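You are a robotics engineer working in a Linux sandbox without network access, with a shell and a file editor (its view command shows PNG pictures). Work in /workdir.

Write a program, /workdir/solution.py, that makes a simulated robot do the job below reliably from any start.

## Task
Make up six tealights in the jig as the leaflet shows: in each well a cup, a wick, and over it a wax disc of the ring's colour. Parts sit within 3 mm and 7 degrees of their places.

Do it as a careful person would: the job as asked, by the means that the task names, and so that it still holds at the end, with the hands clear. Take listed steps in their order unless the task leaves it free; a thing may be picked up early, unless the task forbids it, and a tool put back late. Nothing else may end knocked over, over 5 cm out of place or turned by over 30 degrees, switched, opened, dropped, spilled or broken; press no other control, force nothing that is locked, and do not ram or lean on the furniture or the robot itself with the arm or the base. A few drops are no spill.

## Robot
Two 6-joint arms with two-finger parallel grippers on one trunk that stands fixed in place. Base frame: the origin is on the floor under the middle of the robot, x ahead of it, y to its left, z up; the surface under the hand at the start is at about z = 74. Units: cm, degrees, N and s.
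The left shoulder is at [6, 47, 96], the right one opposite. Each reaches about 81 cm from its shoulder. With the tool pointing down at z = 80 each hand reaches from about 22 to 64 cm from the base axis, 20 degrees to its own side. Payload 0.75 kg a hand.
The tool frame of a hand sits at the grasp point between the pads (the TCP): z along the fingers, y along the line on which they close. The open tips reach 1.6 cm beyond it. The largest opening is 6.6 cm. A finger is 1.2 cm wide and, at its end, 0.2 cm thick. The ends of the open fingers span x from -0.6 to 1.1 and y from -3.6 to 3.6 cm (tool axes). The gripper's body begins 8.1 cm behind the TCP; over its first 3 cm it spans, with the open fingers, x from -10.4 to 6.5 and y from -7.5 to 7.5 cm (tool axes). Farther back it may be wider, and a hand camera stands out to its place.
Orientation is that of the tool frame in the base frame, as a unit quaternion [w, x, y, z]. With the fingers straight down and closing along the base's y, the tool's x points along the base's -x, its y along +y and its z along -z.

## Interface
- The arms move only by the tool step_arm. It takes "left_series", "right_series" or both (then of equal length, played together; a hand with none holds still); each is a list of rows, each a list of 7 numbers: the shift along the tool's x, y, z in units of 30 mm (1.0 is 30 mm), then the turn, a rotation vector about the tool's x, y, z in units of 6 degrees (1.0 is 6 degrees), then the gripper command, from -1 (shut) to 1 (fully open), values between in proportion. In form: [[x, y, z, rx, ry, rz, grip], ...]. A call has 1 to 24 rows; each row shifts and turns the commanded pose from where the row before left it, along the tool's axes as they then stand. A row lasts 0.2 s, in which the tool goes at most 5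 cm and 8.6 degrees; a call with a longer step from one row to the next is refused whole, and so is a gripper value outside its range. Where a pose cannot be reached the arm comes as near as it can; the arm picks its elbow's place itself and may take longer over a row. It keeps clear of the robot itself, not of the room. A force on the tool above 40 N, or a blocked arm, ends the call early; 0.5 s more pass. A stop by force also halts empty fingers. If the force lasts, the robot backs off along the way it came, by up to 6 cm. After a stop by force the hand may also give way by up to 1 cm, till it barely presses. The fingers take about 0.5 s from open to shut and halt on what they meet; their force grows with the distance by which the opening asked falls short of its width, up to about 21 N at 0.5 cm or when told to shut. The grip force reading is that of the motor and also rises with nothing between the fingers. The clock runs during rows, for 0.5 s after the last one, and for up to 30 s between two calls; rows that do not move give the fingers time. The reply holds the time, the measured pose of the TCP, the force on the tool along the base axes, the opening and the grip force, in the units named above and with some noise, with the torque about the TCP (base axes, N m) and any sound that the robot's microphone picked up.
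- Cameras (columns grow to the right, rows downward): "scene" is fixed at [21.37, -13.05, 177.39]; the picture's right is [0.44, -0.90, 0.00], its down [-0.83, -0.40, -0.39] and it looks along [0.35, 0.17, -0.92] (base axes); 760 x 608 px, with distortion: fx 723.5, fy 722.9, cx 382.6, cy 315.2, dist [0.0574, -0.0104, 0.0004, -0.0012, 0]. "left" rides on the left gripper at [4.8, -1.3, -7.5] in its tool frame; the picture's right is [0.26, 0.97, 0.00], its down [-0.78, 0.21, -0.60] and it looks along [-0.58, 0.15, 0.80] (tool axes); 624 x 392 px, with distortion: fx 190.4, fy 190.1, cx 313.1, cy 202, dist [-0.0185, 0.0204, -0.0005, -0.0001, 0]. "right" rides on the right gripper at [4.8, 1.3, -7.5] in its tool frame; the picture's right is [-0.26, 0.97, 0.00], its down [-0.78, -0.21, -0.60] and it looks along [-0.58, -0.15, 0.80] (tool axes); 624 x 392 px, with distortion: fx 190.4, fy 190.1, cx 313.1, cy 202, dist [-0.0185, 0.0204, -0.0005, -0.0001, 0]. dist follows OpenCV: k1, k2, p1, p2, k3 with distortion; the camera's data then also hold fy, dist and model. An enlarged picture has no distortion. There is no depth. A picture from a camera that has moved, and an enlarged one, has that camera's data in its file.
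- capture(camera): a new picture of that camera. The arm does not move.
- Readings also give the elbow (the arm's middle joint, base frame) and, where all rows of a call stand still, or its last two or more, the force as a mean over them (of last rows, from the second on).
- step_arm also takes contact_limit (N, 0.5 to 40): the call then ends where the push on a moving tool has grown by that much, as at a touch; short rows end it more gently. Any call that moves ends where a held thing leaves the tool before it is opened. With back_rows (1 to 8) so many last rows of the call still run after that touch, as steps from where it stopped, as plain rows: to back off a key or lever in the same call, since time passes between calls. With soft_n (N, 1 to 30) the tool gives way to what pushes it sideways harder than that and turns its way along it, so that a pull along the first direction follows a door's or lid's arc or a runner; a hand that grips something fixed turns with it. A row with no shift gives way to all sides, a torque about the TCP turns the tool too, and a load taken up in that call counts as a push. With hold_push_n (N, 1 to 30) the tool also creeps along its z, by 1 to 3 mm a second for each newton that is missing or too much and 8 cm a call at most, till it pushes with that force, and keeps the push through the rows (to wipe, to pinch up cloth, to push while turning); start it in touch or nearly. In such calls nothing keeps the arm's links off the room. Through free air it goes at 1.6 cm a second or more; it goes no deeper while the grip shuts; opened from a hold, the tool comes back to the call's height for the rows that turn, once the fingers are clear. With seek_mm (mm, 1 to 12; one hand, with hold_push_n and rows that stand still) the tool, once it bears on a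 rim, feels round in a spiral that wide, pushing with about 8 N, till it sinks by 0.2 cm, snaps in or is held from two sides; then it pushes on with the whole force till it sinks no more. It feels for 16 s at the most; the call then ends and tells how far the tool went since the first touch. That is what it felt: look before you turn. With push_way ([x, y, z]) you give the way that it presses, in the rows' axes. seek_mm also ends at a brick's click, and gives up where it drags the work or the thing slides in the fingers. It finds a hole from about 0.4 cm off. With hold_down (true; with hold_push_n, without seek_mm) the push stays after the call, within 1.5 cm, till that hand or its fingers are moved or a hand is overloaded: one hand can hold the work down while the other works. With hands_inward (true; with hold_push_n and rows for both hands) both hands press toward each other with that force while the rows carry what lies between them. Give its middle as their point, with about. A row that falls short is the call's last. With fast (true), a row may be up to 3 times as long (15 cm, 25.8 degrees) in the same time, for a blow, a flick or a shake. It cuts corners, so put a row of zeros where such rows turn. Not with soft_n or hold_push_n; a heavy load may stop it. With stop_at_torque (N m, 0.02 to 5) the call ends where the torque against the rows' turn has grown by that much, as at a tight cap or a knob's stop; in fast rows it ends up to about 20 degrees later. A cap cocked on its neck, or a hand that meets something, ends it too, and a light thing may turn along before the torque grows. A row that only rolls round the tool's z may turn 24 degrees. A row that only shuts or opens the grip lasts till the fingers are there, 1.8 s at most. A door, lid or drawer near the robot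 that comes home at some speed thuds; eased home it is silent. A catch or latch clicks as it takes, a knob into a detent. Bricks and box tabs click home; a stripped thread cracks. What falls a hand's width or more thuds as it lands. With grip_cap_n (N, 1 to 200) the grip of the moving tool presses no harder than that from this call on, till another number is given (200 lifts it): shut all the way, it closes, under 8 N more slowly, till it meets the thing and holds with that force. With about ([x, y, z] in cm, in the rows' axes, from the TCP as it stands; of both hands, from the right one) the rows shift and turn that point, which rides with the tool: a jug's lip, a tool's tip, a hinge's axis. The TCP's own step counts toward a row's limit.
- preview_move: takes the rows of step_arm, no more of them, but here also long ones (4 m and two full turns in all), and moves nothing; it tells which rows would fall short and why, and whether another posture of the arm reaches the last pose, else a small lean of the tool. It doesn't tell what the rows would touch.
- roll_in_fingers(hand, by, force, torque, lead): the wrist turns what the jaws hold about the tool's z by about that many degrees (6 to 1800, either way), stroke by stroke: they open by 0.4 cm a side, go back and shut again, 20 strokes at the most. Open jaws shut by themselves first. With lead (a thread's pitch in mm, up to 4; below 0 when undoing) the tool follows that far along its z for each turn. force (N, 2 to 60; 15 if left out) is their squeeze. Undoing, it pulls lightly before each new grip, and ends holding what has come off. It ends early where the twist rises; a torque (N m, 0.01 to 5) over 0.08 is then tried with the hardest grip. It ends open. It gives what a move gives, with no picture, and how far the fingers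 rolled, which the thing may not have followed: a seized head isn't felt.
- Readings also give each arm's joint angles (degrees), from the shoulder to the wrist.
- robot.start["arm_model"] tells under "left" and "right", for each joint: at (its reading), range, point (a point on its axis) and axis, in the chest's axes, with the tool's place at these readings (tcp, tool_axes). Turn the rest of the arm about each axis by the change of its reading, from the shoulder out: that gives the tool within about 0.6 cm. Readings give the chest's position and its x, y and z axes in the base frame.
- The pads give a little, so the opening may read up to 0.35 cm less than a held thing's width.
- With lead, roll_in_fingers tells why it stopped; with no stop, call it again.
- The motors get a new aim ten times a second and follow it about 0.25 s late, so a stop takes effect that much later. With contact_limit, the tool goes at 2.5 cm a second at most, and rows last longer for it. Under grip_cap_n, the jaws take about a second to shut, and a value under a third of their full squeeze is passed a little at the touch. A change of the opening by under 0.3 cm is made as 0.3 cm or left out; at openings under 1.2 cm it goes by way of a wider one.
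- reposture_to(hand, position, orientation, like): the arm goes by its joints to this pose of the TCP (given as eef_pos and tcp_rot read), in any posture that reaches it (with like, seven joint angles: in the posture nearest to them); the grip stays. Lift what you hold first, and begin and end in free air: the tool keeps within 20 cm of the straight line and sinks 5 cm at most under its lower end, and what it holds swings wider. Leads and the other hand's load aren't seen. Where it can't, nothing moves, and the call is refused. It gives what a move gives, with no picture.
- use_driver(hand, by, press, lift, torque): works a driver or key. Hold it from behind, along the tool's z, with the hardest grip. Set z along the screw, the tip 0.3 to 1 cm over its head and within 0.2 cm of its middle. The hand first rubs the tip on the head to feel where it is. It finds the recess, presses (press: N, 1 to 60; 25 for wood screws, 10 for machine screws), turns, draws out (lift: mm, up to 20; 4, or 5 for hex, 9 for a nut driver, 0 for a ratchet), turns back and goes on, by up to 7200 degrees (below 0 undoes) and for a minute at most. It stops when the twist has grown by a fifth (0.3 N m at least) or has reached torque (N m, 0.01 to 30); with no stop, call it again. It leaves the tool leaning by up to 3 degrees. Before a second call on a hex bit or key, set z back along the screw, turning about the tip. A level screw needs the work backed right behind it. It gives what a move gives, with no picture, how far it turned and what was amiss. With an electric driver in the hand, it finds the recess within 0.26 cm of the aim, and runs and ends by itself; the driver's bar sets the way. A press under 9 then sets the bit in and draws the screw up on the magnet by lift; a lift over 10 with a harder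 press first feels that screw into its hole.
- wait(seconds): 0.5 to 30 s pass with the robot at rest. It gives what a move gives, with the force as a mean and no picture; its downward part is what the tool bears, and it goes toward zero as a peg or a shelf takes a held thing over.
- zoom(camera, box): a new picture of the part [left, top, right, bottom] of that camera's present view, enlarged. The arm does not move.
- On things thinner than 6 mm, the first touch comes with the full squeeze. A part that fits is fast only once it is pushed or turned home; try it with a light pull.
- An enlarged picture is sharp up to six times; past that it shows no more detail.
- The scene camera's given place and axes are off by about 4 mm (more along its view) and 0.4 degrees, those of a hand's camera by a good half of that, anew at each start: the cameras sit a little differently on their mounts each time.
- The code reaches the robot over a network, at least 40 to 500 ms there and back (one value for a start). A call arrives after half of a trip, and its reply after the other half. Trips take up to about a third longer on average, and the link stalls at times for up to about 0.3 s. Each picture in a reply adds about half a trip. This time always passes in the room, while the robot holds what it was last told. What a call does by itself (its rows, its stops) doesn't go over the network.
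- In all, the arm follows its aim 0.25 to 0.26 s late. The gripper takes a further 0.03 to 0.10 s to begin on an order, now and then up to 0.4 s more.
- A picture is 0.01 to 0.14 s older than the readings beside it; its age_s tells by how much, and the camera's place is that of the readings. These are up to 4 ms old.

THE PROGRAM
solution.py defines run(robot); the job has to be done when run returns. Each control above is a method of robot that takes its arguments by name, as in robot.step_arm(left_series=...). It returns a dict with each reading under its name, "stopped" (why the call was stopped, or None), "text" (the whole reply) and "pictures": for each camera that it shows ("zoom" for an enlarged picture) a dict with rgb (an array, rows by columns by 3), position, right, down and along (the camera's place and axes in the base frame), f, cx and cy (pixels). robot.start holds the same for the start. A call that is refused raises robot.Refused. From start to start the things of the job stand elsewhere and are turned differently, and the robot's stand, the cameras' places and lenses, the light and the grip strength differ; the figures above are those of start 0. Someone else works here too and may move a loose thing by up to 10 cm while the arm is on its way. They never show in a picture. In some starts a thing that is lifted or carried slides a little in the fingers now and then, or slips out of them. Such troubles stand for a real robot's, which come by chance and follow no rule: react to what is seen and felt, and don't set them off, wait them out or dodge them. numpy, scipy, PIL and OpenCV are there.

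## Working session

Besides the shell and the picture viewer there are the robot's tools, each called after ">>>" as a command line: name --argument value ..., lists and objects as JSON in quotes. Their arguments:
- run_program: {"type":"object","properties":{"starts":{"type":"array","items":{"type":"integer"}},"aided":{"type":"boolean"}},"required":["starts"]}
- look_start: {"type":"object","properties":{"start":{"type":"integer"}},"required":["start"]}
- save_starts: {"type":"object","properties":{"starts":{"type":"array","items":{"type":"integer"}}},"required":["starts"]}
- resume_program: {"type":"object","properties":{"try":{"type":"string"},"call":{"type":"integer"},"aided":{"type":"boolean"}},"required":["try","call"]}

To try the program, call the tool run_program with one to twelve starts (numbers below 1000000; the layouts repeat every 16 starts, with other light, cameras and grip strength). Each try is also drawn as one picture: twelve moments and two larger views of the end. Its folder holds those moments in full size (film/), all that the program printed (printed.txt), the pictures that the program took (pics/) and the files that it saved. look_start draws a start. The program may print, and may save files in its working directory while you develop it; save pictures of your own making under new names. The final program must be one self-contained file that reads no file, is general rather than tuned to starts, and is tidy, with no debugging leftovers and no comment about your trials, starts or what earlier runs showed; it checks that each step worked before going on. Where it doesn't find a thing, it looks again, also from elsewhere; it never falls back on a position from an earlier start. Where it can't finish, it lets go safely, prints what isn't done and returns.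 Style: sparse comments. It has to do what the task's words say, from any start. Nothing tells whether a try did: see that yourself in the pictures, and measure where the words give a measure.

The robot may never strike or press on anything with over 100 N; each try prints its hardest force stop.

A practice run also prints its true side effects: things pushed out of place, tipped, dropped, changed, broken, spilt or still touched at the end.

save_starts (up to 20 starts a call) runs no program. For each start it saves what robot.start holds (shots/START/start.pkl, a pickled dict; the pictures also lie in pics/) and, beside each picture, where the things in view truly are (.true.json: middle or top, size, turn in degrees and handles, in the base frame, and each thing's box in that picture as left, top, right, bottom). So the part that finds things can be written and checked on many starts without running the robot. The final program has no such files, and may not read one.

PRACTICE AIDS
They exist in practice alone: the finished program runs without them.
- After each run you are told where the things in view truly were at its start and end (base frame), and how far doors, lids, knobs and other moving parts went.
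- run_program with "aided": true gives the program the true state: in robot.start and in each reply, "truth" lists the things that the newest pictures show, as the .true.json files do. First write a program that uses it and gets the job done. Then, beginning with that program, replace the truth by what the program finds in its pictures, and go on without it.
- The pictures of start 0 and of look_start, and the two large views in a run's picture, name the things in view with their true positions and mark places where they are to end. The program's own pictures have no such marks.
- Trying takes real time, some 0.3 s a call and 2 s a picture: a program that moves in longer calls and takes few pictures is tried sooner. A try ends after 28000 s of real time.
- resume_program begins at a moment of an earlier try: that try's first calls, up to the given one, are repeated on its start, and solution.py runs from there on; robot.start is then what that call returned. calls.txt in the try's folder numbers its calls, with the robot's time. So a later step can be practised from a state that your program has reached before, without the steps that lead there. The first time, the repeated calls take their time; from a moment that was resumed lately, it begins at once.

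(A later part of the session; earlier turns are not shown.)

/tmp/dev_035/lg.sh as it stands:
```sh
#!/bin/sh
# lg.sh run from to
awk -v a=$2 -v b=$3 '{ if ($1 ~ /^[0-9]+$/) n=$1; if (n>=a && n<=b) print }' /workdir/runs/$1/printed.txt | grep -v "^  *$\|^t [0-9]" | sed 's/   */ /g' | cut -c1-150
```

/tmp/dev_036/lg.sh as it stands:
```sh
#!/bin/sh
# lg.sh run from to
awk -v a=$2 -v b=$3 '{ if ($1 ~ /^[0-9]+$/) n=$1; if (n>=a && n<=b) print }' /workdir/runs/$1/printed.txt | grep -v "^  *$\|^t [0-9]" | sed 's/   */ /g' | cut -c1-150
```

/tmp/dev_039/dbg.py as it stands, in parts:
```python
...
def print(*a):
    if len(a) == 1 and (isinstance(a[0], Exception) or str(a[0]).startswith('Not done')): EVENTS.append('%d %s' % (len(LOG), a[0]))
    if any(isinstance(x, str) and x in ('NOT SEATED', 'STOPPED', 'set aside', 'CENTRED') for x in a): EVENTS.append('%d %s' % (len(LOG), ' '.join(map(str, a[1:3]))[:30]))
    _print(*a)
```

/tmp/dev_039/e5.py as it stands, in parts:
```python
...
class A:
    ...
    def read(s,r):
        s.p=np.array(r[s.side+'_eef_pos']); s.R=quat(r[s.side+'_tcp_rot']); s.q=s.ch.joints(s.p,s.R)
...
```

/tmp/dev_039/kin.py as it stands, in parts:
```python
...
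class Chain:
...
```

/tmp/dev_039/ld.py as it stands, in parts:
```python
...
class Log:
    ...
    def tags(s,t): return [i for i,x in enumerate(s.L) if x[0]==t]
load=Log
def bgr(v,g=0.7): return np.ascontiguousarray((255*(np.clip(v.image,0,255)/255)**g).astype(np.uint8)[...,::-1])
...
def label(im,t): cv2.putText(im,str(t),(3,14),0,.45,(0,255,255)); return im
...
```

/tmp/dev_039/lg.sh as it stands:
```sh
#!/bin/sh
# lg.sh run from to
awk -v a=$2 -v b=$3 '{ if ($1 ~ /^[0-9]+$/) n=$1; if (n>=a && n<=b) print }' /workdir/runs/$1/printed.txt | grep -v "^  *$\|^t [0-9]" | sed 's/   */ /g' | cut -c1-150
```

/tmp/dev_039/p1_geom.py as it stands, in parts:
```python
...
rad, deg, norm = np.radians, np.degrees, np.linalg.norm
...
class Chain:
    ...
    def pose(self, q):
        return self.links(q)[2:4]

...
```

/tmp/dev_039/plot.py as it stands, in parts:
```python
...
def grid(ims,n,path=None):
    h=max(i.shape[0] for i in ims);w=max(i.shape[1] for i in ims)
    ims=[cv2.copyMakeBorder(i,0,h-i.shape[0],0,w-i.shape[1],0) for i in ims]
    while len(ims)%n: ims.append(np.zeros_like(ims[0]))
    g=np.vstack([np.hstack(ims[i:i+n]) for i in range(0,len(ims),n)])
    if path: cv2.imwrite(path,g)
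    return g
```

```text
                                                                                                                                                                                                                                                                                                                                                                                                                                                                                                                                                                                                                                                                                                                                                                                                                                                                                                                                                                                                                                                                                                                                                                                                                                                                                                                                                                                                                                                                                                                                                                                                                                                                                                                                                                                                                                                                                                                                                                                                                                                                                
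t 1489 placed 18 events: 160 SA

start 34: the program ran to its end; ended at 1581 s after 930 calls; force stops 0; side effects: none; picture: runs/040_start34/film.png
truly, at the start (base frame, cm): tealight jig middle [53.5, -2.0, 75.1], turned -90.0 degrees; tealight cup middle [64.8, 26.1, 75.6], turned 158.0 degrees; wick middle [54.6, 11.7, 75.7], turned 0.0 degrees; cream wax disc middle [47.9, -18.2, 75.5], turned 171.0 degrees; tealight cup middle [50.0, 34.1, 75.6], turned -154.0 degrees; wick middle [45.7, 12.1, 75.7], turned 140.0 degrees; red wax disc middle [41.2, -16.4, 75.1], turned 50.0 degrees; tealight cup middle [67.2, 15.7, 75.6], turned -44.0 degrees; wick middle [54.0, 27.6, 76.6], turned 61.0 degrees; green wax disc middle [61.7, -37.6, 75.5], turned 35.0 degrees; tealight cup middle [59.0, 33.1, 75.6], turned 140.0 degrees; wick middle [50.0, -23.6, 76.6], turned 48.0 degrees; red wax disc middle [68.6, -27.5, 75.2], turned -42.0 degrees; tealight cup middle [48.6, 22.7, 75.6], turned -170.0 degrees; wick middle [58.7, -22.3, 76.6], turned 95.0 degrees; green wax disc middle [61.4, -30.8, 75.5], turned 83.0 degrees
truly, at the end (base frame, cm): tealight jig middle [53.2, -1.1, 75.1], turned -90.0 degrees; tealight cup middle [49.7, -7.7, 76.3], turned 90.0 degrees; wick middle [56.3, -1.2, 77.4], turned -35.0 degrees; cream wax disc middle [56.3, -7.7, 76.3], turned -174.0 degrees; tealight cup middle [49.9, 5.5, 76.3], turned 172.0 degrees; wick middle [56.3, 5.5, 77.4], turned 129.0 degrees; red wax disc middle [49.8, -1.0, 76.3], turned 19.0 degrees; tealight cup middle [56.3, -7.8, 76.3], turned -90.0 degrees; wick middle [49.8, 5.4, 77.4], turned 29.0 degrees; green wax disc middle [49.7, -7.7, 76.3], turned 88.0 degrees; tealight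 cup middle [49.8, -1.0, 76.3], turned 89.0 degrees; wick middle [56.2, -7.7, 77.4], turned 73.0 degrees; red wax disc middle [56.4, 5.5, 76.3], turned 52.0 degrees; tealight cup middle [56.4, 5.5, 76.3], turned 157.0 degrees; wick middle [49.8, -0.9, 77.4], turned 132.0 degrees; green wax disc middle [56.3, -1.2, 76.3], turned 123.0 degrees
29] 6.00 False from [32.99 -2.21 76.17] -89.09
 349  1511 stroke [31.94 -1.75 76.16] [0.99 0.11] 6.00 False from [39.02 -3.   76.16] -83.51
 350  1530 stroke [36.91 -1.73 76.09] [ 0.99 -0.17] 6.00 False from [43.71 -2.91 76.09] -99.88
 351  1551 stroke [42.24 -4.21 76.14] [ 0.99 -0.1 ] 3.75 False from [49.31 -2.89 76.14] -95.92
 352  1569 stroke [44.12 -4.26 76.14] [ 1.   -0.01] 2.25 False from [51.04 -2.3  76.14] -90.65
                                                                                                                                                                                                                                                                                                                                                                                                                                                                                                                                                                                                                                                                                                                                                                                                                                                                                                                                                                                                                                                                                                                                                                                                                                                                                                                                                                                                                                                                                                                                                                                                                                                                                               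                                                                                                                                                                                                                                                                                                                                                                                 
t 1580 placed 18 events: 31 the hand camera does not find the jig; 332 SA

start 51: the program ran to its end; ended at 1805 s after 957 calls; force stops 0; side effects: none; picture: runs/040_start51/film.png
truly, at the start (base frame, cm): tealight jig middle [56.7, -4.0, 75.1], turned 180.0 degrees; tealight cup middle [45.8, 30.9, 75.6], turned -90.0 degrees; wick middle [65.8, 37.2, 74.4], turned -148.0 degrees; cream wax disc middle [58.2, -20.0, 75.5], turned 164.0 degrees; tealight cup middle [41.5, 11.9, 75.3], turned -83.0 degrees; wick middle [66.8, 10.8, 74.4], turned -146.0 degrees; red wax disc middle [49.0, -21.1, 75.5], turned -92.0 degrees; tealight cup middle [62.0, 12.3, 75.4], turned 71.0 degrees; wick middle [60.1, 34.2, 76.6], turned 172.0 degrees; green wax disc middle [55.5, -31.1, 75.5], turned -100.0 degrees; tealight cup middle [55.7, 32.2, 75.6], turned 10.0 degrees; wick middle [59.7, -28.7, 76.6], turned 174.0 degrees; red wax disc middle [63.1, -34.2, 75.5], turned -113.0 degrees; tealight cup middle [66.7, 28.0, 75.6], turned 53.0 degrees; wick middle [66.1, -39.1, 76.6], turned 109.0 degrees; green wax disc middle [66.9, -17.4, 75.3], turned 14.0 degrees
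truly, at the end (base frame, cm): tealight jig middle [56.6, -4.4, 75.1], turned 173.0 degrees; tealight cup middle [50.4, -0.4, 76.3], turned -151.0 degrees; wick middle [56.9, -1.1, 77.4], turned -110.0 degrees; cream wax disc middle [63.4, -1.9, 76.3], turned 174.0 degrees; tealight cup middle [56.9, -1.1, 76.3], turned -77.0 degrees; wick middle [63.4, -1.8, 77.4], turned -38.0 degrees; red wax disc middle [62.7, -8.4, 76.3], turned -145.0 degrees; tealight cup middle [62.7, -8.4, 76.3], turned 76.0 degrees; wick middle [50.4, -0.4, 77.4], turned 118.0 degrees; green wax disc middle [56.1, -7.6, 76.3], turned -72.0 degrees; tealight cup middle [63.5, -1.9, 76.3], turned -31.0 degrees; wick middle [49.6, -6.8, 77.4], turned -157.0 degrees; red wax disc middle [56.9, -1.2, 76.3], turned -64.0 degrees; tealight cup middle [56.2, -7.6, 76.3], turned -19.0 degrees; wick middle [56.2, -7.6, 77.4], turned 144.0 degrees; green wax disc middle [50.4, -0.4, 76.3], turned 84.0 degrees
0.1  -0.04 -0.01]
 375  1741 stroke [24.64  3.82 76.22] [ 0.97 -0.23] 6.00 False from [35.27 -0.81 76.22] 4.90
 376  1760 stroke [30.13  1.98 76.2 ] [ 0.91 -0.41] 6.00 False from [39.99 -1.84 76.2 ] -6.04
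 377  1777 stroke [35.68 -1.42 76.2 ] [ 0.9  -0.43] 6.00 False from [45.62 -4.07 76.2 ] -7.24
 378  1794 stroke [ 40.73 -10.49  76.18] [0.98 0.21] 5.25 False from [51.46 -6.08 76.18] -6.07
                                                                                                                                                                                                                                                                                                                                                                                                                                                                                                                                                                                                                                                                                                                                                                                                                                                                                                                                                                                                                                                                                                                                                                                                                                                                                                                                                                                                                                                                                                                                                                                                                                                                                                                                                                                                                                                                                                                                                                                                                                                                                
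t 1803 placed 18 events: 174 the wick is not in the fingers as it was; 176 no wick there; 251 SA; 263 SA

start 36: the program ran to its end; ended at 1660 s after 950 calls; force stops 0; side effects: none; picture: runs/040_start36/film.png
truly, at the start (base frame, cm): tealight jig middle [46.2, -2.8, 75.1], turned -2.0 degrees; tealight cup middle [48.0, 40.9, 75.4], turned 144.0 degrees; wick middle [68.6, 37.9, 75.7], turned 162.0 degrees; cream wax disc middle [54.7, -23.2, 75.5], turned -88.0 degrees; tealight cup middle [47.3, 29.0, 75.6], turned 90.0 degrees; wick middle [62.8, 16.6, 75.7], turned 167.0 degrees; red wax disc middle [46.2, -17.4, 75.5], turned -167.0 degrees; tealight cup middle [47.3, 22.0, 75.6], turned 90.0 degrees; wick middle [59.3, 34.1, 76.6], turned 164.0 degrees; green wax disc middle [58.7, -30.1, 75.5], turned 114.0 degrees; tealight cup middle [64.2, 34.3, 75.6], turned 73.0 degrees; wick middle [62.5, -25.5, 76.6], turned -175.0 degrees; red wax disc middle [67.3, -32.3, 75.5], turned -131.0 degrees; tealight cup middle [60.0, 28.1, 75.6], turned -16.0 degrees; wick middle [48.8, -29.6, 76.6], turned -155.0 degrees; green wax disc middle [52.6, -14.8, 75.5], turned 112.0 degrees
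truly, at the end (base frame, cm): tealight jig middle [44.8, -3.0, 75.1], turned -4.0 degrees; tealight cup middle [38.4, 0.7, 76.3], turned 20.0 degrees; wick middle [44.9, 0.3, 77.4], turned 88.0 degrees; cream wax disc middle [51.5, -0.1, 76.3], turned -70.0 degrees; tealight cup middle [44.9, 0.3, 76.3], turned 47.0 degrees; wick middle [51.5, 0.0, 77.4], turned 138.0 degrees; red wax disc middle [44.5, -6.2, 76.3], turned -143.0 degrees; tealight cup middle [51.5, -0.1, 76.3], turned 68.0 degrees; wick middle [38.4, 0.6, 77.4], turned 92.0 degrees; green wax disc middle [51.1, -6.6, 76.3], turned 143.0 degrees; tealight cup middle [51.1, -6.7, 76.3], turned 16.0 degrees; wick middle [44.5, -6.2, 77.4], turned -155.0 degrees; red wax disc middle [38.3, 0.6, 76.3], turned -68.0 degrees; tealight cup middle [38.0, -5.8, 76.3], turned -96.0 degrees; wick middle [38.0, -5.7, 77.4], turned -122.0 degrees; green wax disc middle [44.9, 0.3, 76.3], turned 73.0 degrees
[-0.9 -0.3  0.3] (0.05, 0.12, 12) [-3.0, -7.3, 2.4]
 354  1608     settle [-0.7 -0.7 -0.4] (0.12, 0.08, 3) [-0.5, -2.4, 3.4]
 356  1616 SEATED 1 <rdisc [27.27  2.46 75.76] t0@-25 s0.56> off [ 0.01 -0.06  0.  ]
 357  1632 stroke [23.45  4.33 76.21] [ 0.98 -0.21] 6.00 False from [34.17 -0.09 76.21] 6.02
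 358  1650 stroke [28.78  0.9  76.2 ] [ 0.92 -0.39] 6.00 False from [38.84 -1.31 76.2 ] -4.71
                                                                                                                                                                                                                                                                                                                                                                                                                                                                                                                                                                                                                                                                                                                                                                                                                                                                                                                                                                                                                                                                                                                                                                                                                                                                                                                                                                                                                                                                                                                                                                                                                                                                                                                                                                                                                                                                                                                                                                                                                                                                                
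t 1658 placed 18 events: 212 the wick is not in the fingers as it was; 215 SA; 230 SA; 252 SA; 277 SA

start 38: the program ran to its end; ended at 1716 s after 913 calls; force stops 0; side effects: none; picture: runs/040_start38/film.png
truly, at the start (base frame, cm): tealight jig middle [58.6, -3.3, 75.1], turned 164.0 degrees; tealight cup middle [68.8, 32.5, 75.3], turned 73.0 degrees; wick middle [53.5, 33.7, 76.6], turned 178.0 degrees; cream wax disc middle [68.7, -28.3, 75.4], turned 147.0 degrees; tealight cup middle [48.0, 26.6, 75.6], turned -62.0 degrees; wick middle [47.3, 34.0, 76.6], turned -34.0 degrees; red wax disc middle [48.7, -19.9, 75.5], turned -95.0 degrees; tealight cup middle [47.3, 17.0, 75.6], turned 90.0 degrees; wick middle [56.4, 19.5, 76.6], turned -167.0 degrees; green wax disc middle [68.9, -34.2, 75.1], turned -172.0 degrees; tealight cup middle [57.5, 36.0, 75.3], turned 97.0 degrees; wick middle [67.0, -23.7, 76.6], turned 172.0 degrees; red wax disc middle [60.7, -25.4, 75.5], turned -176.0 degrees; tealight cup middle [40.7, 12.3, 75.3], turned 138.0 degrees; wick middle [60.9, -31.5, 76.6], turned -160.0 degrees; green wax disc middle [61.1, -16.4, 75.3], turned 110.0 degrees
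truly, at the end (base frame, cm): tealight jig middle [58.3, -4.4, 75.1], turned 157.0 degrees; tealight cup middle [63.0, -10.0, 76.3], turned 44.0 degrees; wick middle [50.9, -4.8, 77.4], turned 156.0 degrees; cream wax disc middle [65.5, -4.0, 76.3], turned 135.0 degrees; tealight cup middle [53.4, 1.2, 76.3], turned -103.0 degrees; wick middle [53.4, 1.2, 77.4], turned -72.0 degrees; red wax disc middle [62.9, -10.0, 76.3], turned -72.0 degrees; tealight cup middle [59.5, -1.4, 76.3], turned 82.0 degrees; wick middle [59.4, -1.3, 77.4], turned 165.0 degrees; green wax disc middle [53.4, 1.2, 76.3], turned -79.0 degrees; tealight cup middle [56.9, -7.4, 76.3], turned 24.0 degrees; wick middle [65.5, -4.0, 77.4], turned -151.0 degrees; red wax disc middle [59.4, -1.4, 76.3], turned -132.0 degrees; tealight cup middle [51.0, -4.8, 76.3], turned -136.0 degrees; wick middle [62.9, -10.0, 77.4], turned -114.0 degrees; green wax disc middle [56.9, -7.4, 76.3], turned 96.0 degrees
lse from [33.29 -0.02 76.21] -26.60
 359  1650 stroke [28.42  2.39 76.23] [ 0.91 -0.42] 6.00 False from [38.27 -0.6  76.23] -24.60
 360  1669 stroke [33.77  0.01 76.1 ] [ 0.92 -0.4 ] 6.00 False from [43.66 -2.84 76.1 ] -23.77
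 361  1686 stroke [37.95 -6.06 76.07] [ 1.   -0.09] 3.75 False from [49.5  -4.96 76.07] -23.01
 362  1705 stroke [41.22 -5.93 76.08] [ 1.   -0.09] 6.00 False from [52.77 -4.87 76.08] -23.18
                                                                                                                                                                                                                                                                                                                                                                                                                                                                                                                                                                                                                                                                                                                                                                                                                                                                                                                                                                                                                                                                                                                                                                                                                                                                                                                                                                                                                                                                                                                                                                                                                                                                                                                                                                                                                                                                                                                                                                                                                                                                                
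t 1714 placed 18 events: 31 the hand camera does not find the jig; 92 no cup there

start 40: the program ran to its end; ended at 1484 s after 870 calls; force stops 0; side effects: none; picture: runs/040_start40/film.png
truly, at the start (base frame, cm): tealight jig middle [48.5, 4.8, 75.1], turned 139.0 degrees; tealight cup middle [47.3, 36.0, 75.6], turned 90.0 degrees; wick middle [64.6, 33.1, 76.6], turned 89.0 degrees; cream wax disc middle [62.5, -19.4, 75.5], turned -161.0 degrees; tealight cup middle [47.3, 29.0, 75.6], turned 90.0 degrees; wick middle [53.2, 21.5, 76.6], turned -68.0 degrees; red wax disc middle [61.2, -30.9, 75.5], turned 145.0 degrees; tealight cup middle [47.3, 22.0, 75.6], turned 90.0 degrees; wick middle [53.1, 36.5, 76.6], turned -110.0 degrees; green wax disc middle [48.3, -23.8, 75.5], turned -166.0 degrees; tealight cup middle [66.7, 21.3, 75.6], turned -143.0 degrees; wick middle [68.4, -29.6, 75.7], turned 123.0 degrees; red wax disc middle [55.3, -26.9, 75.5], turned -154.0 degrees; tealight cup middle [58.4, 41.6, 75.2], turned -70.0 degrees; wick middle [65.5, -24.5, 76.6], turned -55.0 degrees; green wax disc middle [53.0, -11.2, 75.2], turned -31.0 degrees
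truly, at the end (base frame, cm): tealight jig middle [48.6, 3.9, 75.1], turned 137.0 degrees; tealight cup middle [46.0, 10.8, 76.3], turned 38.0 degrees; wick middle [50.7, 6.4, 77.4], turned 97.0 degrees; cream wax disc middle [55.5, 1.8, 76.3], turned -140.0 degrees; tealight cup middle [41.5, 5.9, 76.3], turned 47.0 degrees; wick middle [41.4, 5.9, 77.4], turned -81.0 degrees; red wax disc middle [50.7, 6.3, 76.3], turned 108.0 degrees; tealight cup middle [50.8, 6.3, 76.3], turned 54.0 degrees; wick middle [45.9, 10.8, 77.4], turned -159.0 degrees; green wax disc middle [46.3, 1.5, 76.3], turned -152.0 degrees; tealight cup middle [51.1, -3.0, 76.3], turned 168.0 degrees; wick middle [55.5, 1.7, 77.4], turned 158.0 degrees; red wax disc middle [51.0, -3.0, 76.3], turned -132.0 degrees; tealight cup middle [46.3, 1.5, 76.3], turned -160.0 degrees; wick middle [46.3, 1.5, 77.4], turned -21.0 degrees; green wax disc middle [45.9, 10.8, 76.3], turned -19.0 degrees
.3  0.2] (0.12, 0.08, 3) [-3.9, -3.5, -1.6]
 337  1416 SEATED 5 <cdisc [41.7  -1.77 75.7 ] t0@-85 s0.65> off [-0.02 -0.03 -0.05]
 338  1440 stroke [28.72 -4.83 76.2 ] [0.81 0.58] 6.00 False from [34.46 -0.48 76.2 ] -36.35
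 339  1457 stroke [29.13  5.98 76.2 ] [ 0.94 -0.34] 4.50 False from [39.72  2.98 76.2 ] -37.89
 340  1475 stroke [36.46 -2.11 76.19] [0.78 0.62] 6.00 False from [43.68  1.37 76.19] -33.66
                                                                                                                                                                                                                                                                                                                                                                                                                                                                                                                                                                                                                                                                                                                                                                                                                                                                                                                                                                                                                                                                                                                                                                                                                                                                                                                                                                                                                                                                                                                                                                                                                                                                                                                                                                                                                                                                                                                                                                                                                                                                                
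t 1483 placed 18 events: 167 the wick is not in the fingers as it was; 169 no wick there

start 41: the program ran to its end; ended at 2106 s after 1235 calls; force stops 0; side effects: none; picture: runs/040_start41/film.png
truly, at the start (base frame, cm): tealight jig middle [49.8, -3.2, 75.1], turned -98.0 degrees; tealight cup middle [54.1, 30.7, 75.6], turned -68.0 degrees; wick middle [60.0, 11.7, 75.7], turned 143.0 degrees; cream wax disc middle [47.0, -20.0, 75.5], turned -69.0 degrees; tealight cup middle [65.6, 12.4, 75.3], turned -27.0 degrees; wick middle [65.0, 27.6, 76.6], turned -150.0 degrees; red wax disc middle [66.8, -34.6, 75.5], turned 99.0 degrees; tealight cup middle [43.5, 12.3, 75.4], turned 86.0 degrees; wick middle [58.3, 38.1, 74.4], turned -171.0 degrees; green wax disc middle [57.2, -33.3, 75.5], turned 128.0 degrees; tealight cup middle [57.9, 19.1, 75.6], turned 74.0 degrees; wick middle [66.3, -26.8, 76.6], turned -180.0 degrees; red wax disc middle [47.3, -35.0, 75.5], turned -90.0 degrees; tealight cup middle [63.0, 35.3, 75.6], turned 156.0 degrees; wick middle [59.5, -40.6, 75.8], turned 2.0 degrees; green wax disc middle [57.4, -24.0, 75.5], turned 72.0 degrees
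truly, at the end (base frame, cm): tealight jig middle [50.0, -4.1, 75.1], turned -103.0 degrees; tealight cup middle [48.2, 3.0, 76.3], turned -120.0 degrees; wick middle [46.7, -3.4, 77.4], turned 89.0 degrees; cream wax disc middle [48.1, 3.0, 76.3], turned -28.0 degrees; tealight cup middle [46.7, -3.4, 76.3], turned -125.0 degrees; wick middle [54.5, 1.5, 77.4], turned 132.0 degrees; red wax disc middle [54.5, 1.5, 76.3], turned 106.0 degrees; tealight cup middle [54.6, 1.5, 76.3], turned 100.0 degrees; wick middle [48.1, 3.0, 77.4], turned -104.0 degrees; green wax disc middle [45.2, -9.7, 76.3], turned -166.0 degrees; tealight cup middle [45.2, -9.8, 76.3], turned 24.0 degrees; wick middle [51.5, -11.3, 77.4], turned -157.0 degrees; red wax disc middle [46.6, -3.4, 76.3], turned -36.0 degrees; tealight cup middle [53.1, -4.9, 76.3], turned 89.0 degrees; wick middle [45.2, -9.7, 77.4], turned -20.0 degrees; green wax disc middle [53.1, -4.9, 76.3], turned 98.0 degrees
0.   76.18] [ 0.92 -0.39] 6.00 False from [38.31 -0.84 76.18] 66.82
 493  2084 stroke [36.64 -2.2  76.2 ] [ 0.95 -0.32] 6.00 False from [43.83 -2.49 76.2 ] 71.24
 494  2097 stroke [40.51 -9.55 76.17] [ 0.96 -0.27] 1.50 False from [49.38 -3.58 76.17] 74.13
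                                                                                                                                                                                                                                                                                                                                                                                                                                                                                                                                                                                                                                                                                                                                                                                                                                                                                                                                                                                                                                                                                                                                                                                                                                                                                                                                                                                                                                                                                                                                                                                                                                                                                                                                                                                                                                                                                                                                                                                                                                                                                
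t 2105 placed 18 events: 99 the left hand is held up; 102 SA; 172 SA; 190 no wick there; 216 no wick there; 242 no wick there; 272 the wick is not in the fingers as it was; 275 SA; 329 SA; 341 SA; 380 the right hand is held up; 383 SA; 475 SA

start 43: the program ran to its end; ended at 2035 s after 1073 calls; force stops 0; side effects: none; picture: runs/040_start43/film.png
truly, at the start (base frame, cm): tealight jig middle [46.9, 4.4, 75.1], turned -84.0 degrees; tealight cup middle [46.5, 21.7, 75.6], turned -3.0 degrees; wick middle [68.8, 26.7, 75.7], turned 149.0 degrees; cream wax disc middle [60.5, -27.3, 75.5], turned 70.0 degrees; tealight cup middle [67.4, 21.6, 75.5], turned 128.0 degrees; wick middle [53.5, 23.5, 76.6], turned -164.0 degrees; red wax disc middle [66.7, -18.4, 75.5], turned 105.0 degrees; tealight cup middle [59.3, 33.1, 75.6], turned 85.0 degrees; wick middle [69.3, 32.0, 74.4], turned 79.0 degrees; green wax disc middle [57.6, -21.8, 75.5], turned -88.0 degrees; tealight cup middle [57.8, 38.8, 75.6], turned 79.0 degrees; wick middle [65.0, -8.5, 74.4], turned 2.0 degrees; red wax disc middle [48.3, -28.5, 75.5], turned -6.0 degrees; tealight cup middle [66.6, 37.5, 75.6], turned -148.0 degrees; wick middle [45.2, -9.4, 74.4], turned -175.0 degrees; green wax disc middle [51.8, -12.4, 75.5], turned 168.0 degrees
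truly, at the end (base frame, cm): tealight jig middle [46.3, 3.6, 75.1], turned -80.0 degrees; tealight cup middle [41.8, 9.5, 76.3], turned -16.0 degrees; wick middle [42.9, 3.0, 77.4], turned 113.0 degrees; cream wax disc middle [41.8, 9.4, 76.3], turned 142.0 degrees; tealight cup middle [50.6, -2.4, 76.3], turned 48.0 degrees; wick middle [41.8, 9.4, 77.4], turned -158.0 degrees; red wax disc middle [48.3, 10.6, 76.3], turned 149.0 degrees; tealight cup middle [43.0, 3.0, 76.3], turned 49.0 degrees; wick middle [48.2, 10.7, 77.4], turned 71.0 degrees; green wax disc middle [49.4, 4.2, 76.3], turned -42.0 degrees; tealight cup middle [48.3, 10.7, 76.3], turned 49.0 degrees; wick middle [49.4, 4.1, 77.4], turned 42.0 degrees; red wax disc middle [42.9, 3.0, 76.3], turned 53.0 degrees; tealight cup middle [44.1, -3.5, 76.3], turned 151.0 degrees; wick middle [44.0, -3.5, 77.4], turned 52.0 degrees; green wax disc middle [44.1, -3.5, 76.3], turned -143.0 degrees
.00 False from [34.1   0.81 76.2 ] -95.80
 419  2006 stroke [32.63 -2.39 76.25] [0.89 0.45] 4.50 False from [39.13  0.7  76.25] -81.04
 420  2024 stroke [36.55  0.8  76.21] [0.86 0.51] 3.75 False from [43.28  2.35 76.21] -77.02
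                                                                                                                                                                                                                                                                                                                                                                                                                                                                                                                                                                                                                                                                                                                                                                                                                                                                                                                                                                                                                                                                                                                                                                                                                                                                                                                                                                                                                                                                                                                                                                                                                                                                                                                                                                                                                                                                                                                                                                                                                                                                                
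t 2033 placed 18 events: 144 SA; 151 STOPPED stopped in row 4 (righ; 151 stopped in row 4 (right hand): the held thing left the tool; the commanded pose is now the measured one; 184 SA; 232 SA; 241 the wick is not in the fingers as it was; 244 SA; 259 SA; 297 SA; 309 SA

start 32: the program ran to its end; ended at 1519 s after 951 calls; force stops 0; side effects: none; picture: runs/040_start32/film.png
truly, at the start (base frame, cm): tealight jig middle [51.5, 10.4, 75.1], turned 149.0 degrees; tealight cup middle [49.9, 42.9, 75.6], turned -16.0 degrees; wick middle [51.6, 28.5, 76.6], turned 142.0 degrees; cream wax disc middle [65.7, -9.0, 75.5], turned -43.0 degrees; tealight cup middle [68.1, 40.0, 75.4], turned 56.0 degrees; wick middle [59.3, 34.8, 76.6], turned -136.0 degrees; red wax disc middle [68.5, -26.6, 75.2], turned -125.0 degrees; tealight cup middle [47.3, 27.0, 75.6], turned 90.0 degrees; wick middle [62.1, 30.3, 76.6], turned 153.0 degrees; green wax disc middle [53.2, -26.4, 75.5], turned 153.0 degrees; tealight cup middle [56.3, 46.0, 75.3], turned -52.0 degrees; wick middle [59.0, -12.1, 76.6], turned 144.0 degrees; red wax disc middle [60.4, -27.0, 75.5], turned 160.0 degrees; tealight cup middle [67.9, 28.3, 75.5], turned 71.0 degrees; wick middle [56.5, -9.0, 76.6], turned -58.0 degrees; green wax disc middle [51.9, -7.9, 75.5], turned 34.0 degrees
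truly, at the end (base frame, cm): tealight jig middle [50.9, 9.7, 75.1], turned 145.0 degrees; tealight cup middle [47.4, 16.2, 76.3], turned -58.0 degrees; wick middle [47.3, 16.2, 77.4], turned 113.0 degrees; cream wax disc middle [58.1, 8.5, 76.3], turned 11.0 degrees; tealight cup middle [58.1, 8.6, 76.3], turned 3.0 degrees; wick middle [43.5, 10.8, 77.4], turned -128.0 degrees; red wax disc middle [52.7, 12.4, 76.3], turned 16.0 degrees; tealight cup middle [43.6, 10.9, 76.3], turned 56.0 degrees; wick middle [52.7, 12.3, 77.4], turned 114.0 degrees; green wax disc middle [48.8, 7.0, 76.3], turned -173.0 degrees; tealight cup middle [52.7, 12.4, 76.3], turned -121.0 degrees; wick middle [58.0, 8.6, 77.4], turned 177.0 degrees; red wax disc middle [54.2, 3.3, 76.3], turned -158.0 degrees; tealight cup middle [54.3, 3.3, 76.3], turned -52.0 degrees; wick middle [48.8, 7.0, 77.4], turned -24.0 degrees; green wax disc middle [47.3, 16.2, 76.3], turned 69.0 degrees
7  1.34 76.25] -39.82
 362  1459 stroke [32.81  0.89 76.24] [0.89 0.46] 6.00 False from [37.68  5.78 76.24] -44.82
 363  1475 stroke [31.41 10.72 76.22] [ 0.95 -0.31] 5.25 False from [42.9   9.15 76.22] -36.24
 364  1493 stroke [38.59  4.4  76.21] [0.7  0.72] 4.50 False from [47.13  7.89 76.21] -26.20
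 365  1509 stroke [48.96 20.62 76.21] [-0.85 -0.53] 1.50 False from [50.8  10.1  76.21] -39.87
                                                                                                                                                                                                                                                                                                                                                                                                                                                                                                                                                                                                                                                                                                                                                                                                                                                                                                                                                                                                                                                                                                                                                                                                                                                                                                                                                                                                                                                                                                                                                                                                                                                                                                                                                                                                                                                                                                                                                                                                                                                                                
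t 1519 placed 18 events: 65 the cup is not in the fingers as it was; 67 no cup there; 165 SA; 329 SA

start 44: the program ran to its end; ended at 1482 s after 881 calls; force stops 1, the hardest at 40 N; side effects: none; picture: runs/040_start44/film.png
truly, at the start (base frame, cm): tealight jig middle [48.7, 5.0, 75.1], turned 9.0 degrees; tealight cup middle [47.8, 35.7, 75.6], turned 82.0 degrees; wick middle [62.0, 20.8, 76.6], turned -32.0 degrees; cream wax disc middle [67.6, -13.9, 75.5], turned -17.0 degrees; tealight cup middle [46.9, 28.7, 75.6], turned 82.0 degrees; wick middle [53.6, 34.2, 76.6], turned 117.0 degrees; red wax disc middle [47.0, -11.2, 75.5], turned 177.0 degrees; tealight cup middle [40.9, 16.9, 75.2], turned 90.0 degrees; wick middle [54.9, 41.0, 74.4], turned 138.0 degrees; green wax disc middle [46.3, -32.0, 75.5], turned 77.0 degrees; tealight cup middle [68.8, 32.1, 75.3], turned 100.0 degrees; wick middle [65.8, -20.2, 76.6], turned 32.0 degrees; red wax disc middle [67.7, -32.1, 75.1], turned 125.0 degrees; tealight cup middle [45.7, 20.2, 75.6], turned 154.0 degrees; wick middle [62.1, -26.8, 76.6], turned 178.0 degrees; green wax disc middle [61.2, -15.3, 75.5], turned -64.0 degrees
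truly, at the end (base frame, cm): tealight jig middle [48.2, 5.9, 75.1], turned 15.0 degrees; tealight cup middle [40.9, 7.4, 76.3], turned 55.0 degrees; wick middle [53.6, 10.7, 77.4], turned -53.0 degrees; cream wax disc middle [53.6, 10.7, 76.3], turned 18.0 degrees; tealight cup middle [47.3, 9.0, 76.3], turned 33.0 degrees; wick middle [40.8, 7.4, 77.4], turned 90.0 degrees; red wax disc middle [48.9, 2.7, 76.3], turned -157.0 degrees; tealight cup middle [53.7, 10.7, 76.3], turned 109.0 degrees; wick middle [47.3, 8.9, 77.4], turned 29.0 degrees; green wax disc middle [55.3, 4.3, 76.3], turned 98.0 degrees; tealight cup middle [55.4, 4.4, 76.3], turned 99.0 degrees; wick middle [55.3, 4.3, 77.4], turned 66.0 degrees; red wax disc middle [40.9, 7.3, 76.3], turned -105.0 degrees; tealight cup middle [42.6, 1.0, 76.3], turned 142.0 degrees; wick middle [48.9, 2.7, 77.4], turned -124.0 degrees; green wax disc middle [47.3, 9.0, 76.3], turned -6.0 degrees
stop); the commanded pose is now the measured one
 339  1418 stroke [22.13 -0.61 76.19] [0.99 0.12] 6.00 False from [32.09  1.99 76.19] 6.95
 340  1438 stroke [22.88 -2.   76.23] [0.91 0.41] 6.00 False from [32.71  1.87 76.23] 6.37
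 341  1455 stroke [27.28  0.71 76.21] [0.99 0.17] 6.00 False from [37.1   3.8  76.21] 9.76
 342  1472 stroke [32.1   4.83 76.19] [0.96 0.27] 6.00 False from [42.67  4.96 76.19] 15.88
                                                                                                                                                                                                                                                                                                                                                                                                                                                                                                                                                                                                                                                                                                                                                                                                                                                                                                                                                                                                                                                                                                                                                                                                                                                                                                                                                                                                                                                                                                                                                                                                                                                                                                                                                                                                                                                                                                                                                                                                                                                                                
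t 1481 placed 18 events: 173 SA; 250 SA; 259 SA; 339 STOPPED stopped in row 21 (lef
```

```bash
cd /workdir; ls runs/040_start44; sh dev/lg.sh 040_start44 335 345; grep -n "stopped" runs/040_start44/calls.txt | head; cat > /tmp/u8.py <<'E'
exec(open('/workdir/dev/ld.py').read())
ims=[]
for r in sys.argv[1:]:
    L=load(r); v=L[L.tags('end')[0]]['v']
    ims.append(label(cv2.resize(bgr(v,0.8),(456,365),interpolation=cv2.INTER_AREA),r))
grid(ims,4,'/tmp/a.png')
E
python3 /tmp/u8.py $(ls runs | grep ^040)
```

```text
calls.txt
film
film.png
log.pkl
pics
printed.txt
solution.py
 335 1381 jig d [-0.03 -0.01 0. ] -0.01 deg q0.91
 335 1381 SEATED 5 <wick [38.12 6.05 75.65] t0@15 s0.56> off [-0.08 -0.03 0. ]
 336 1384 settle [0.3 0.3 1.1] (0.05, 0.12, 16) [2.1, 2.7, 3.6]
 336 1386 settle [-0.4 -0.9 -1.7] (0.3, 0.5, 3) [-0.7, -3.3, 2.9]
 336 1389 settle [ 0.4 -0.2 0.5] (0.05, 0.12, 12) [1.9, 3.4, -0.3]
 336 1390 settle [ 0.1 -0.2 -0.5] (0.12, 0.08, 3) [0.8, -1.1, 2.4]
 338 1398 SEATED 5 <cdisc [38.15 6.08 75.7 ] t0@-142 s0.62> off [-0.06 0. -0.05]
 339 1416 STOPPED stopped in row 21 (left hand): the force on the tool passed its limit at 40 N (the readings are from after the stop); the commanded 
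 339 1418 stroke [22.13 -0.61 76.19] [0.99 0.12] 6.00 False from [32.09 1.99 76.19] 6.95
 340 1438 stroke [22.88 -2. 76.23] [0.91 0.41] 6.00 False from [32.71 1.87 76.23] 6.37
 341 1455 stroke [27.28 0.71 76.21] [0.99 0.17] 6.00 False from [37.1 3.8 76.21] 9.76
 342 1472 stroke [32.1 4.83 76.19] [0.96 0.27] 6.00 False from [42.67 4.96 76.19] 15.88
```

View /tmp/a.png

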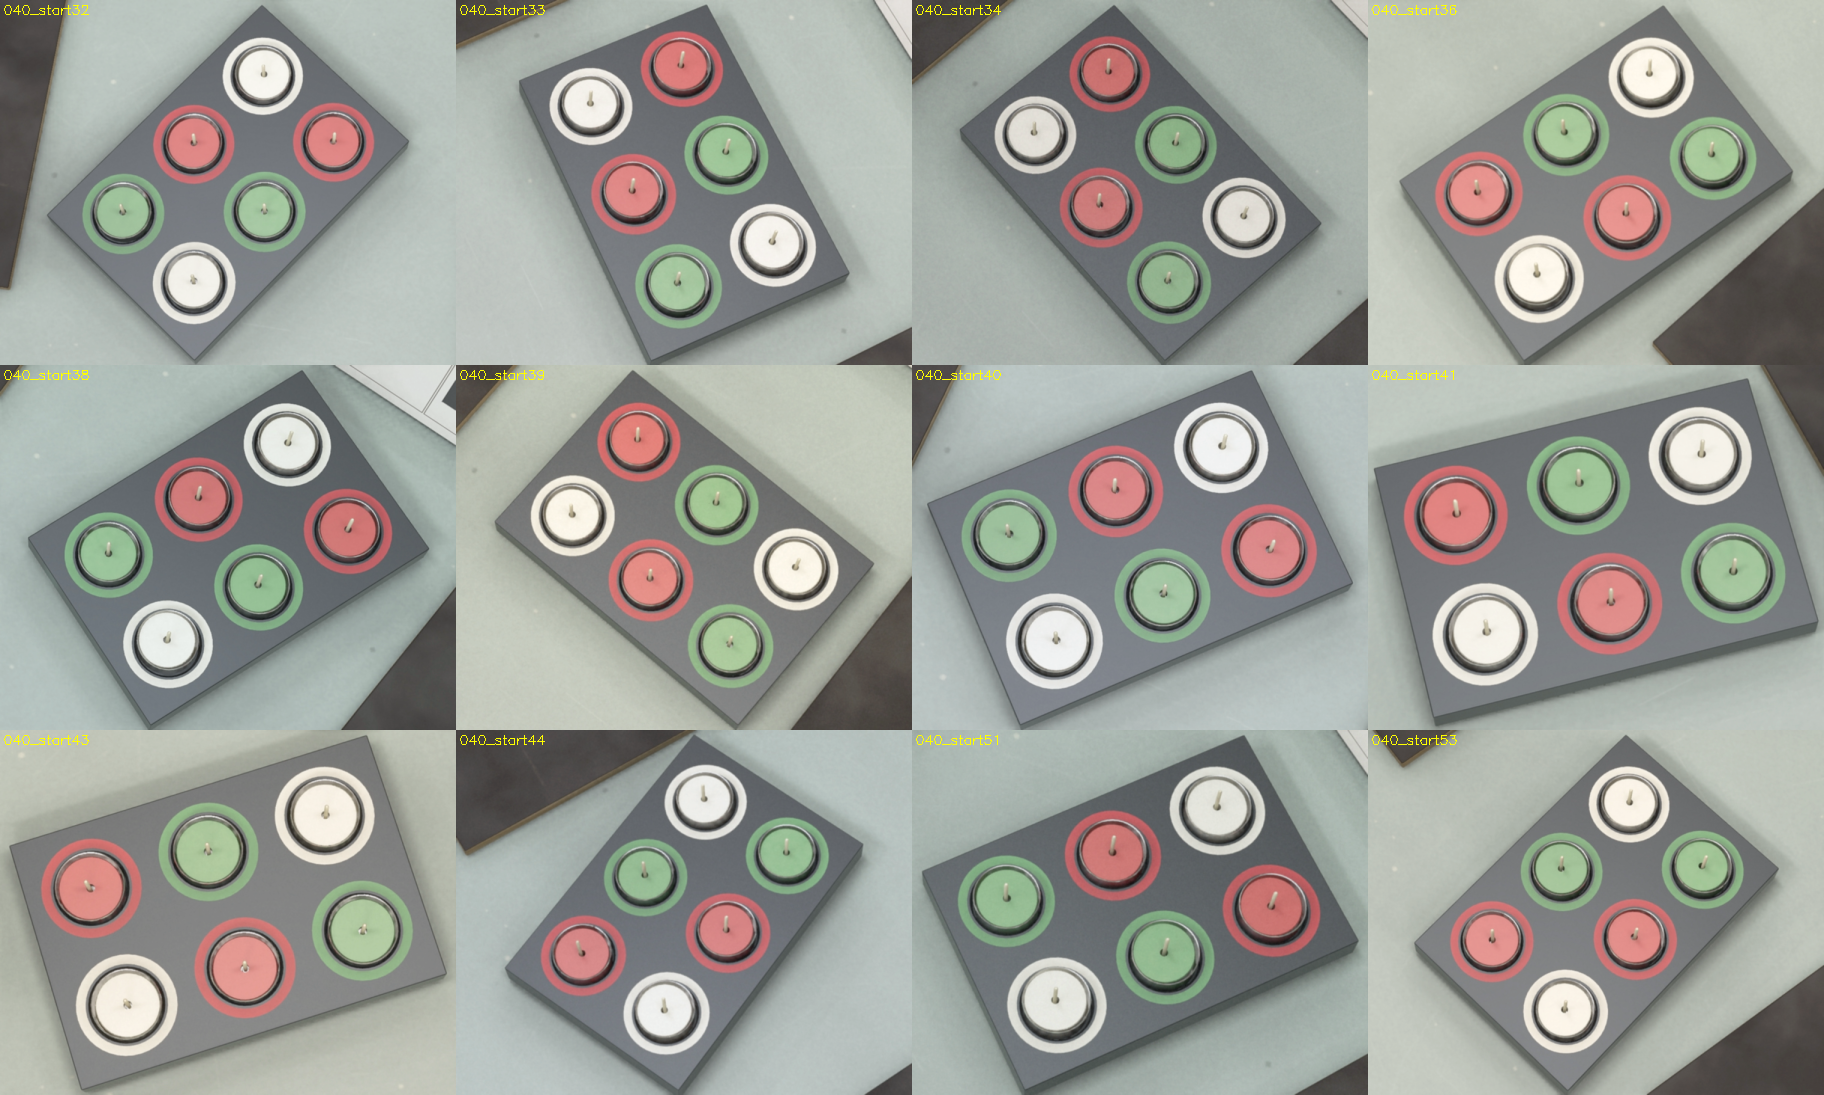

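```bash
cd /workdir && cat > /tmp/u9.py <<'E'
exec(open('/workdir/dev/ld.py').read())
L=load('040_start44')
S=L[L.tags('sends')[0]]['s']
import pickle
st=pickle.load(open('/workdir/shots/12/start.pkl','rb'))
ch={s:Chain(st['arm_model'][s],np.round(st['chest position'],1)) for s in ('left','right')}
for s in S:
    if 338<=s[0]<=341:
        n,side,cnt,aim,cmd,q,lag,f=s
        pa,Ra=ch[side].pose(aim); pq,Rq=ch[side].pose(q)
        print(n,side,cnt,'aim',pa,'is',pq,'z',Rq[:,2],'y',Rq[:,1],'q',deg(q).round(),f)
E
python3 /tmp/u9.py; tail -42 runs/040_start44/calls.txt | cut -c1-200
```

```text
339 right 23 aim [ 14.95 -26.91  98.  ] is [ 15.   -26.84  98.08] z [ 0.  0. -1.] y [-0.91  0.41 -0.  ] q [  66.  103. -118.   -0.   75.    0.] [2.9, 7.6, 1.1]
339 left 18 aim [22.41 -0.58 80.51] is [22.32 -0.56 80.41] z [-0.76 -0.28 -0.58] y [ 0.56  0.16 -0.81] q [-53.  25. -59. -52.  82.  39.] [-6.3, 8.0, 3.9]
339 left 8 aim [22.43 -0.58 76.5 ] is [22.75 -1.11 78.7 ] z [-0.76 -0.3  -0.58] y [ 0.55  0.19 -0.81] q [-53.  22. -57. -52.  81.  39.] [-11.6, 20.0, 26.0]
339 left 23 aim [27.79 -0.95 78.24] is [27.79 -0.95 78.24] z [-0.77 -0.28 -0.57] y [ 0.55  0.14 -0.82] q [-49.  14. -41. -50.  91.  37.] [14.6, -13.2, -0.2]
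339 left 8 aim [27.26 -1.01 82.74] is [27.09 -1.34 83.93] z [-0.76 -0.29 -0.58] y [ 0.56  0.15 -0.81] q [-50.  22. -45. -50.  91.  33.] [9.0, -11.3, -5.5]
339 left 14 aim [35.34  3.37 86.15] is [35.32  3.37 86.17] z [ 0.05 -0.1  -0.99] y [ 0.84  0.54 -0.01] q [-56.  43. -64.  -1.  62.   2.] [8.9, -11.9, -2.2]
340 left 13 aim [22.86 -2.3  80.81] is [22.89 -2.24 80.79] z [-0.56 -0.21 -0.8 ] y [ 0.77  0.24 -0.59] q [-58.  29. -58. -37.  74.  29.] [-4.1, 5.7, 3.7]
340 left 8 aim [22.89 -2.3  76.81] is [23.02 -2.36 77.2 ] z [-0.55 -0.21 -0.81] y [ 0.77  0.24 -0.59] q [-58.  25. -57. -38.  71.  31.] [-7.5, 14.5, 8.1]
340 left 23 aim [29.76  0.89 76.59] is [27.28 -0.9  77.66] z [-0.58 -0.22 -0.79] y [ 0.76  0.19 -0.62] q [-53.  23. -51. -37.  77.  35.] [-19.8, 4.0, 8.4]
340 left 7 aim [31.12  1.51 76.59] is [28.83 -0.22 77.73] z [-0.58 -0.22 -0.79] y [ 0.76  0.19 -0.61] q [-51.  22. -50. -37.  79.  36.] [-19.1, 3.6, 10.5]
340 left 10 aim [28.35 -0.43 82.23] is [28.38 -0.55 82.32] z [-0.55 -0.21 -0.8 ] y [ 0.77  0.23 -0.59] q [-52.  28. -51. -35.  81.  30.] [2.2, -1.7, -6.2]
340 left 11 aim [35.6   4.47 86.19] is [35.57  4.46 86.21] z [ 0.06 -0.1  -0.99] y [ 0.83  0.56 -0.01] q [-55.  44. -67.  -1.  61.   1.] [8.8, -12.2, -2.0]
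341 left 9 aim [26.45  0.76 81.01] is [26.59  0.71 81.1 ] z [-0.2  -0.25 -0.95] y [ 0.88  0.37 -0.29] q [-59.  41. -74. -22.  53.  20.] [-1.8, 3.0, 2.6]
341 left 8 aim [26.48  0.78 77.01] is [26.54  0.88 77.02] z [-0.21 -0.24 -0.95] y [ 0.88  0.37 -0.29] q [-59.  37. -75. -24.  49.  22.] [1.8, -1.4, 3.3]
341 left 23 aim [33.75  2.08 77.03] is [31.49  0.94 77.32] z [-0.24 -0.24 -0.94] y [ 0.89  0.34 -0.31] q [-54.  32. -65. -23.  57.  27.] [-21.3, 10.4, 7.5]
341 left 7 aim [35.23  2.34 77.03] is [33.14  1.06 77.47] z [-0.24 -0.24 -0.94] y [ 0.89  0.34 -0.31] q [-52.  31. -62. -23.  58.  28.] [-22.4, 10.6, 8.5]
341 left 9 aim [32.61  0.96 81.96] is [32.66  0.98 81.98] z [-0.2  -0.24 -0.95] y [ 0.89  0.36 -0.28] q [-53.  37. -63. -21.  61.  23.] [-0.3, -0.9, -6.4]
341 left 8 aim [39.55  6.21 86.2 ] is [39.48  6.2  86.19] z [ 0.14 -0.17 -0.98] y [0.79 0.62 0.  ] q [-51.  46. -71.  -0.  53.   1.] [8.9, -11.5, -3.2]
840 1391.7 s step_arm
841 1394.0 s step_arm
842 1395.6 s step_arm
843 1395.7 s zoom
844 1397.6 s step_arm
845 1397.7 s zoom
846 1403.0 s step_arm
847 1403.9 s reposture_to
848 1408.7 s step_arm
849 1410.9 s step_arm
850 1415.6 s step_arm
851 1417.9 s step_arm
852 1418.7 s reposture_to
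853 1422.2 s step_arm
854 1422.3 s zoom
855 1425.8 s step_arm
856 1428.0 s step_arm
857 1433.2 s step_arm
858 1435.2 s step_arm
859 1437.9 s step_arm
860 1440.7 s step_arm
861 1440.8 s zoom
862 1443.5 s step_arm
863 1445.7 s step_arm
864 1450.9 s step_arm
865 1453.0 s step_arm
866 1455.4 s step_arm
867 1457.8 s step_arm
868 1457.9 s zoom
869 1460.7 s step_arm
870 1462.9 s step_arm
871 1468.2 s step_arm
872 1470.0 s step_arm
873 1472.5 s step_arm
874 1475.1 s step_arm
875 1475.2 s zoom
876 1479.8 s step_arm
877 1480.6 s reposture_to
878 1480.7 s zoom
879 1481.1 s zoom
880 1481.3 s zoom
881 1481.5 s zoom
```

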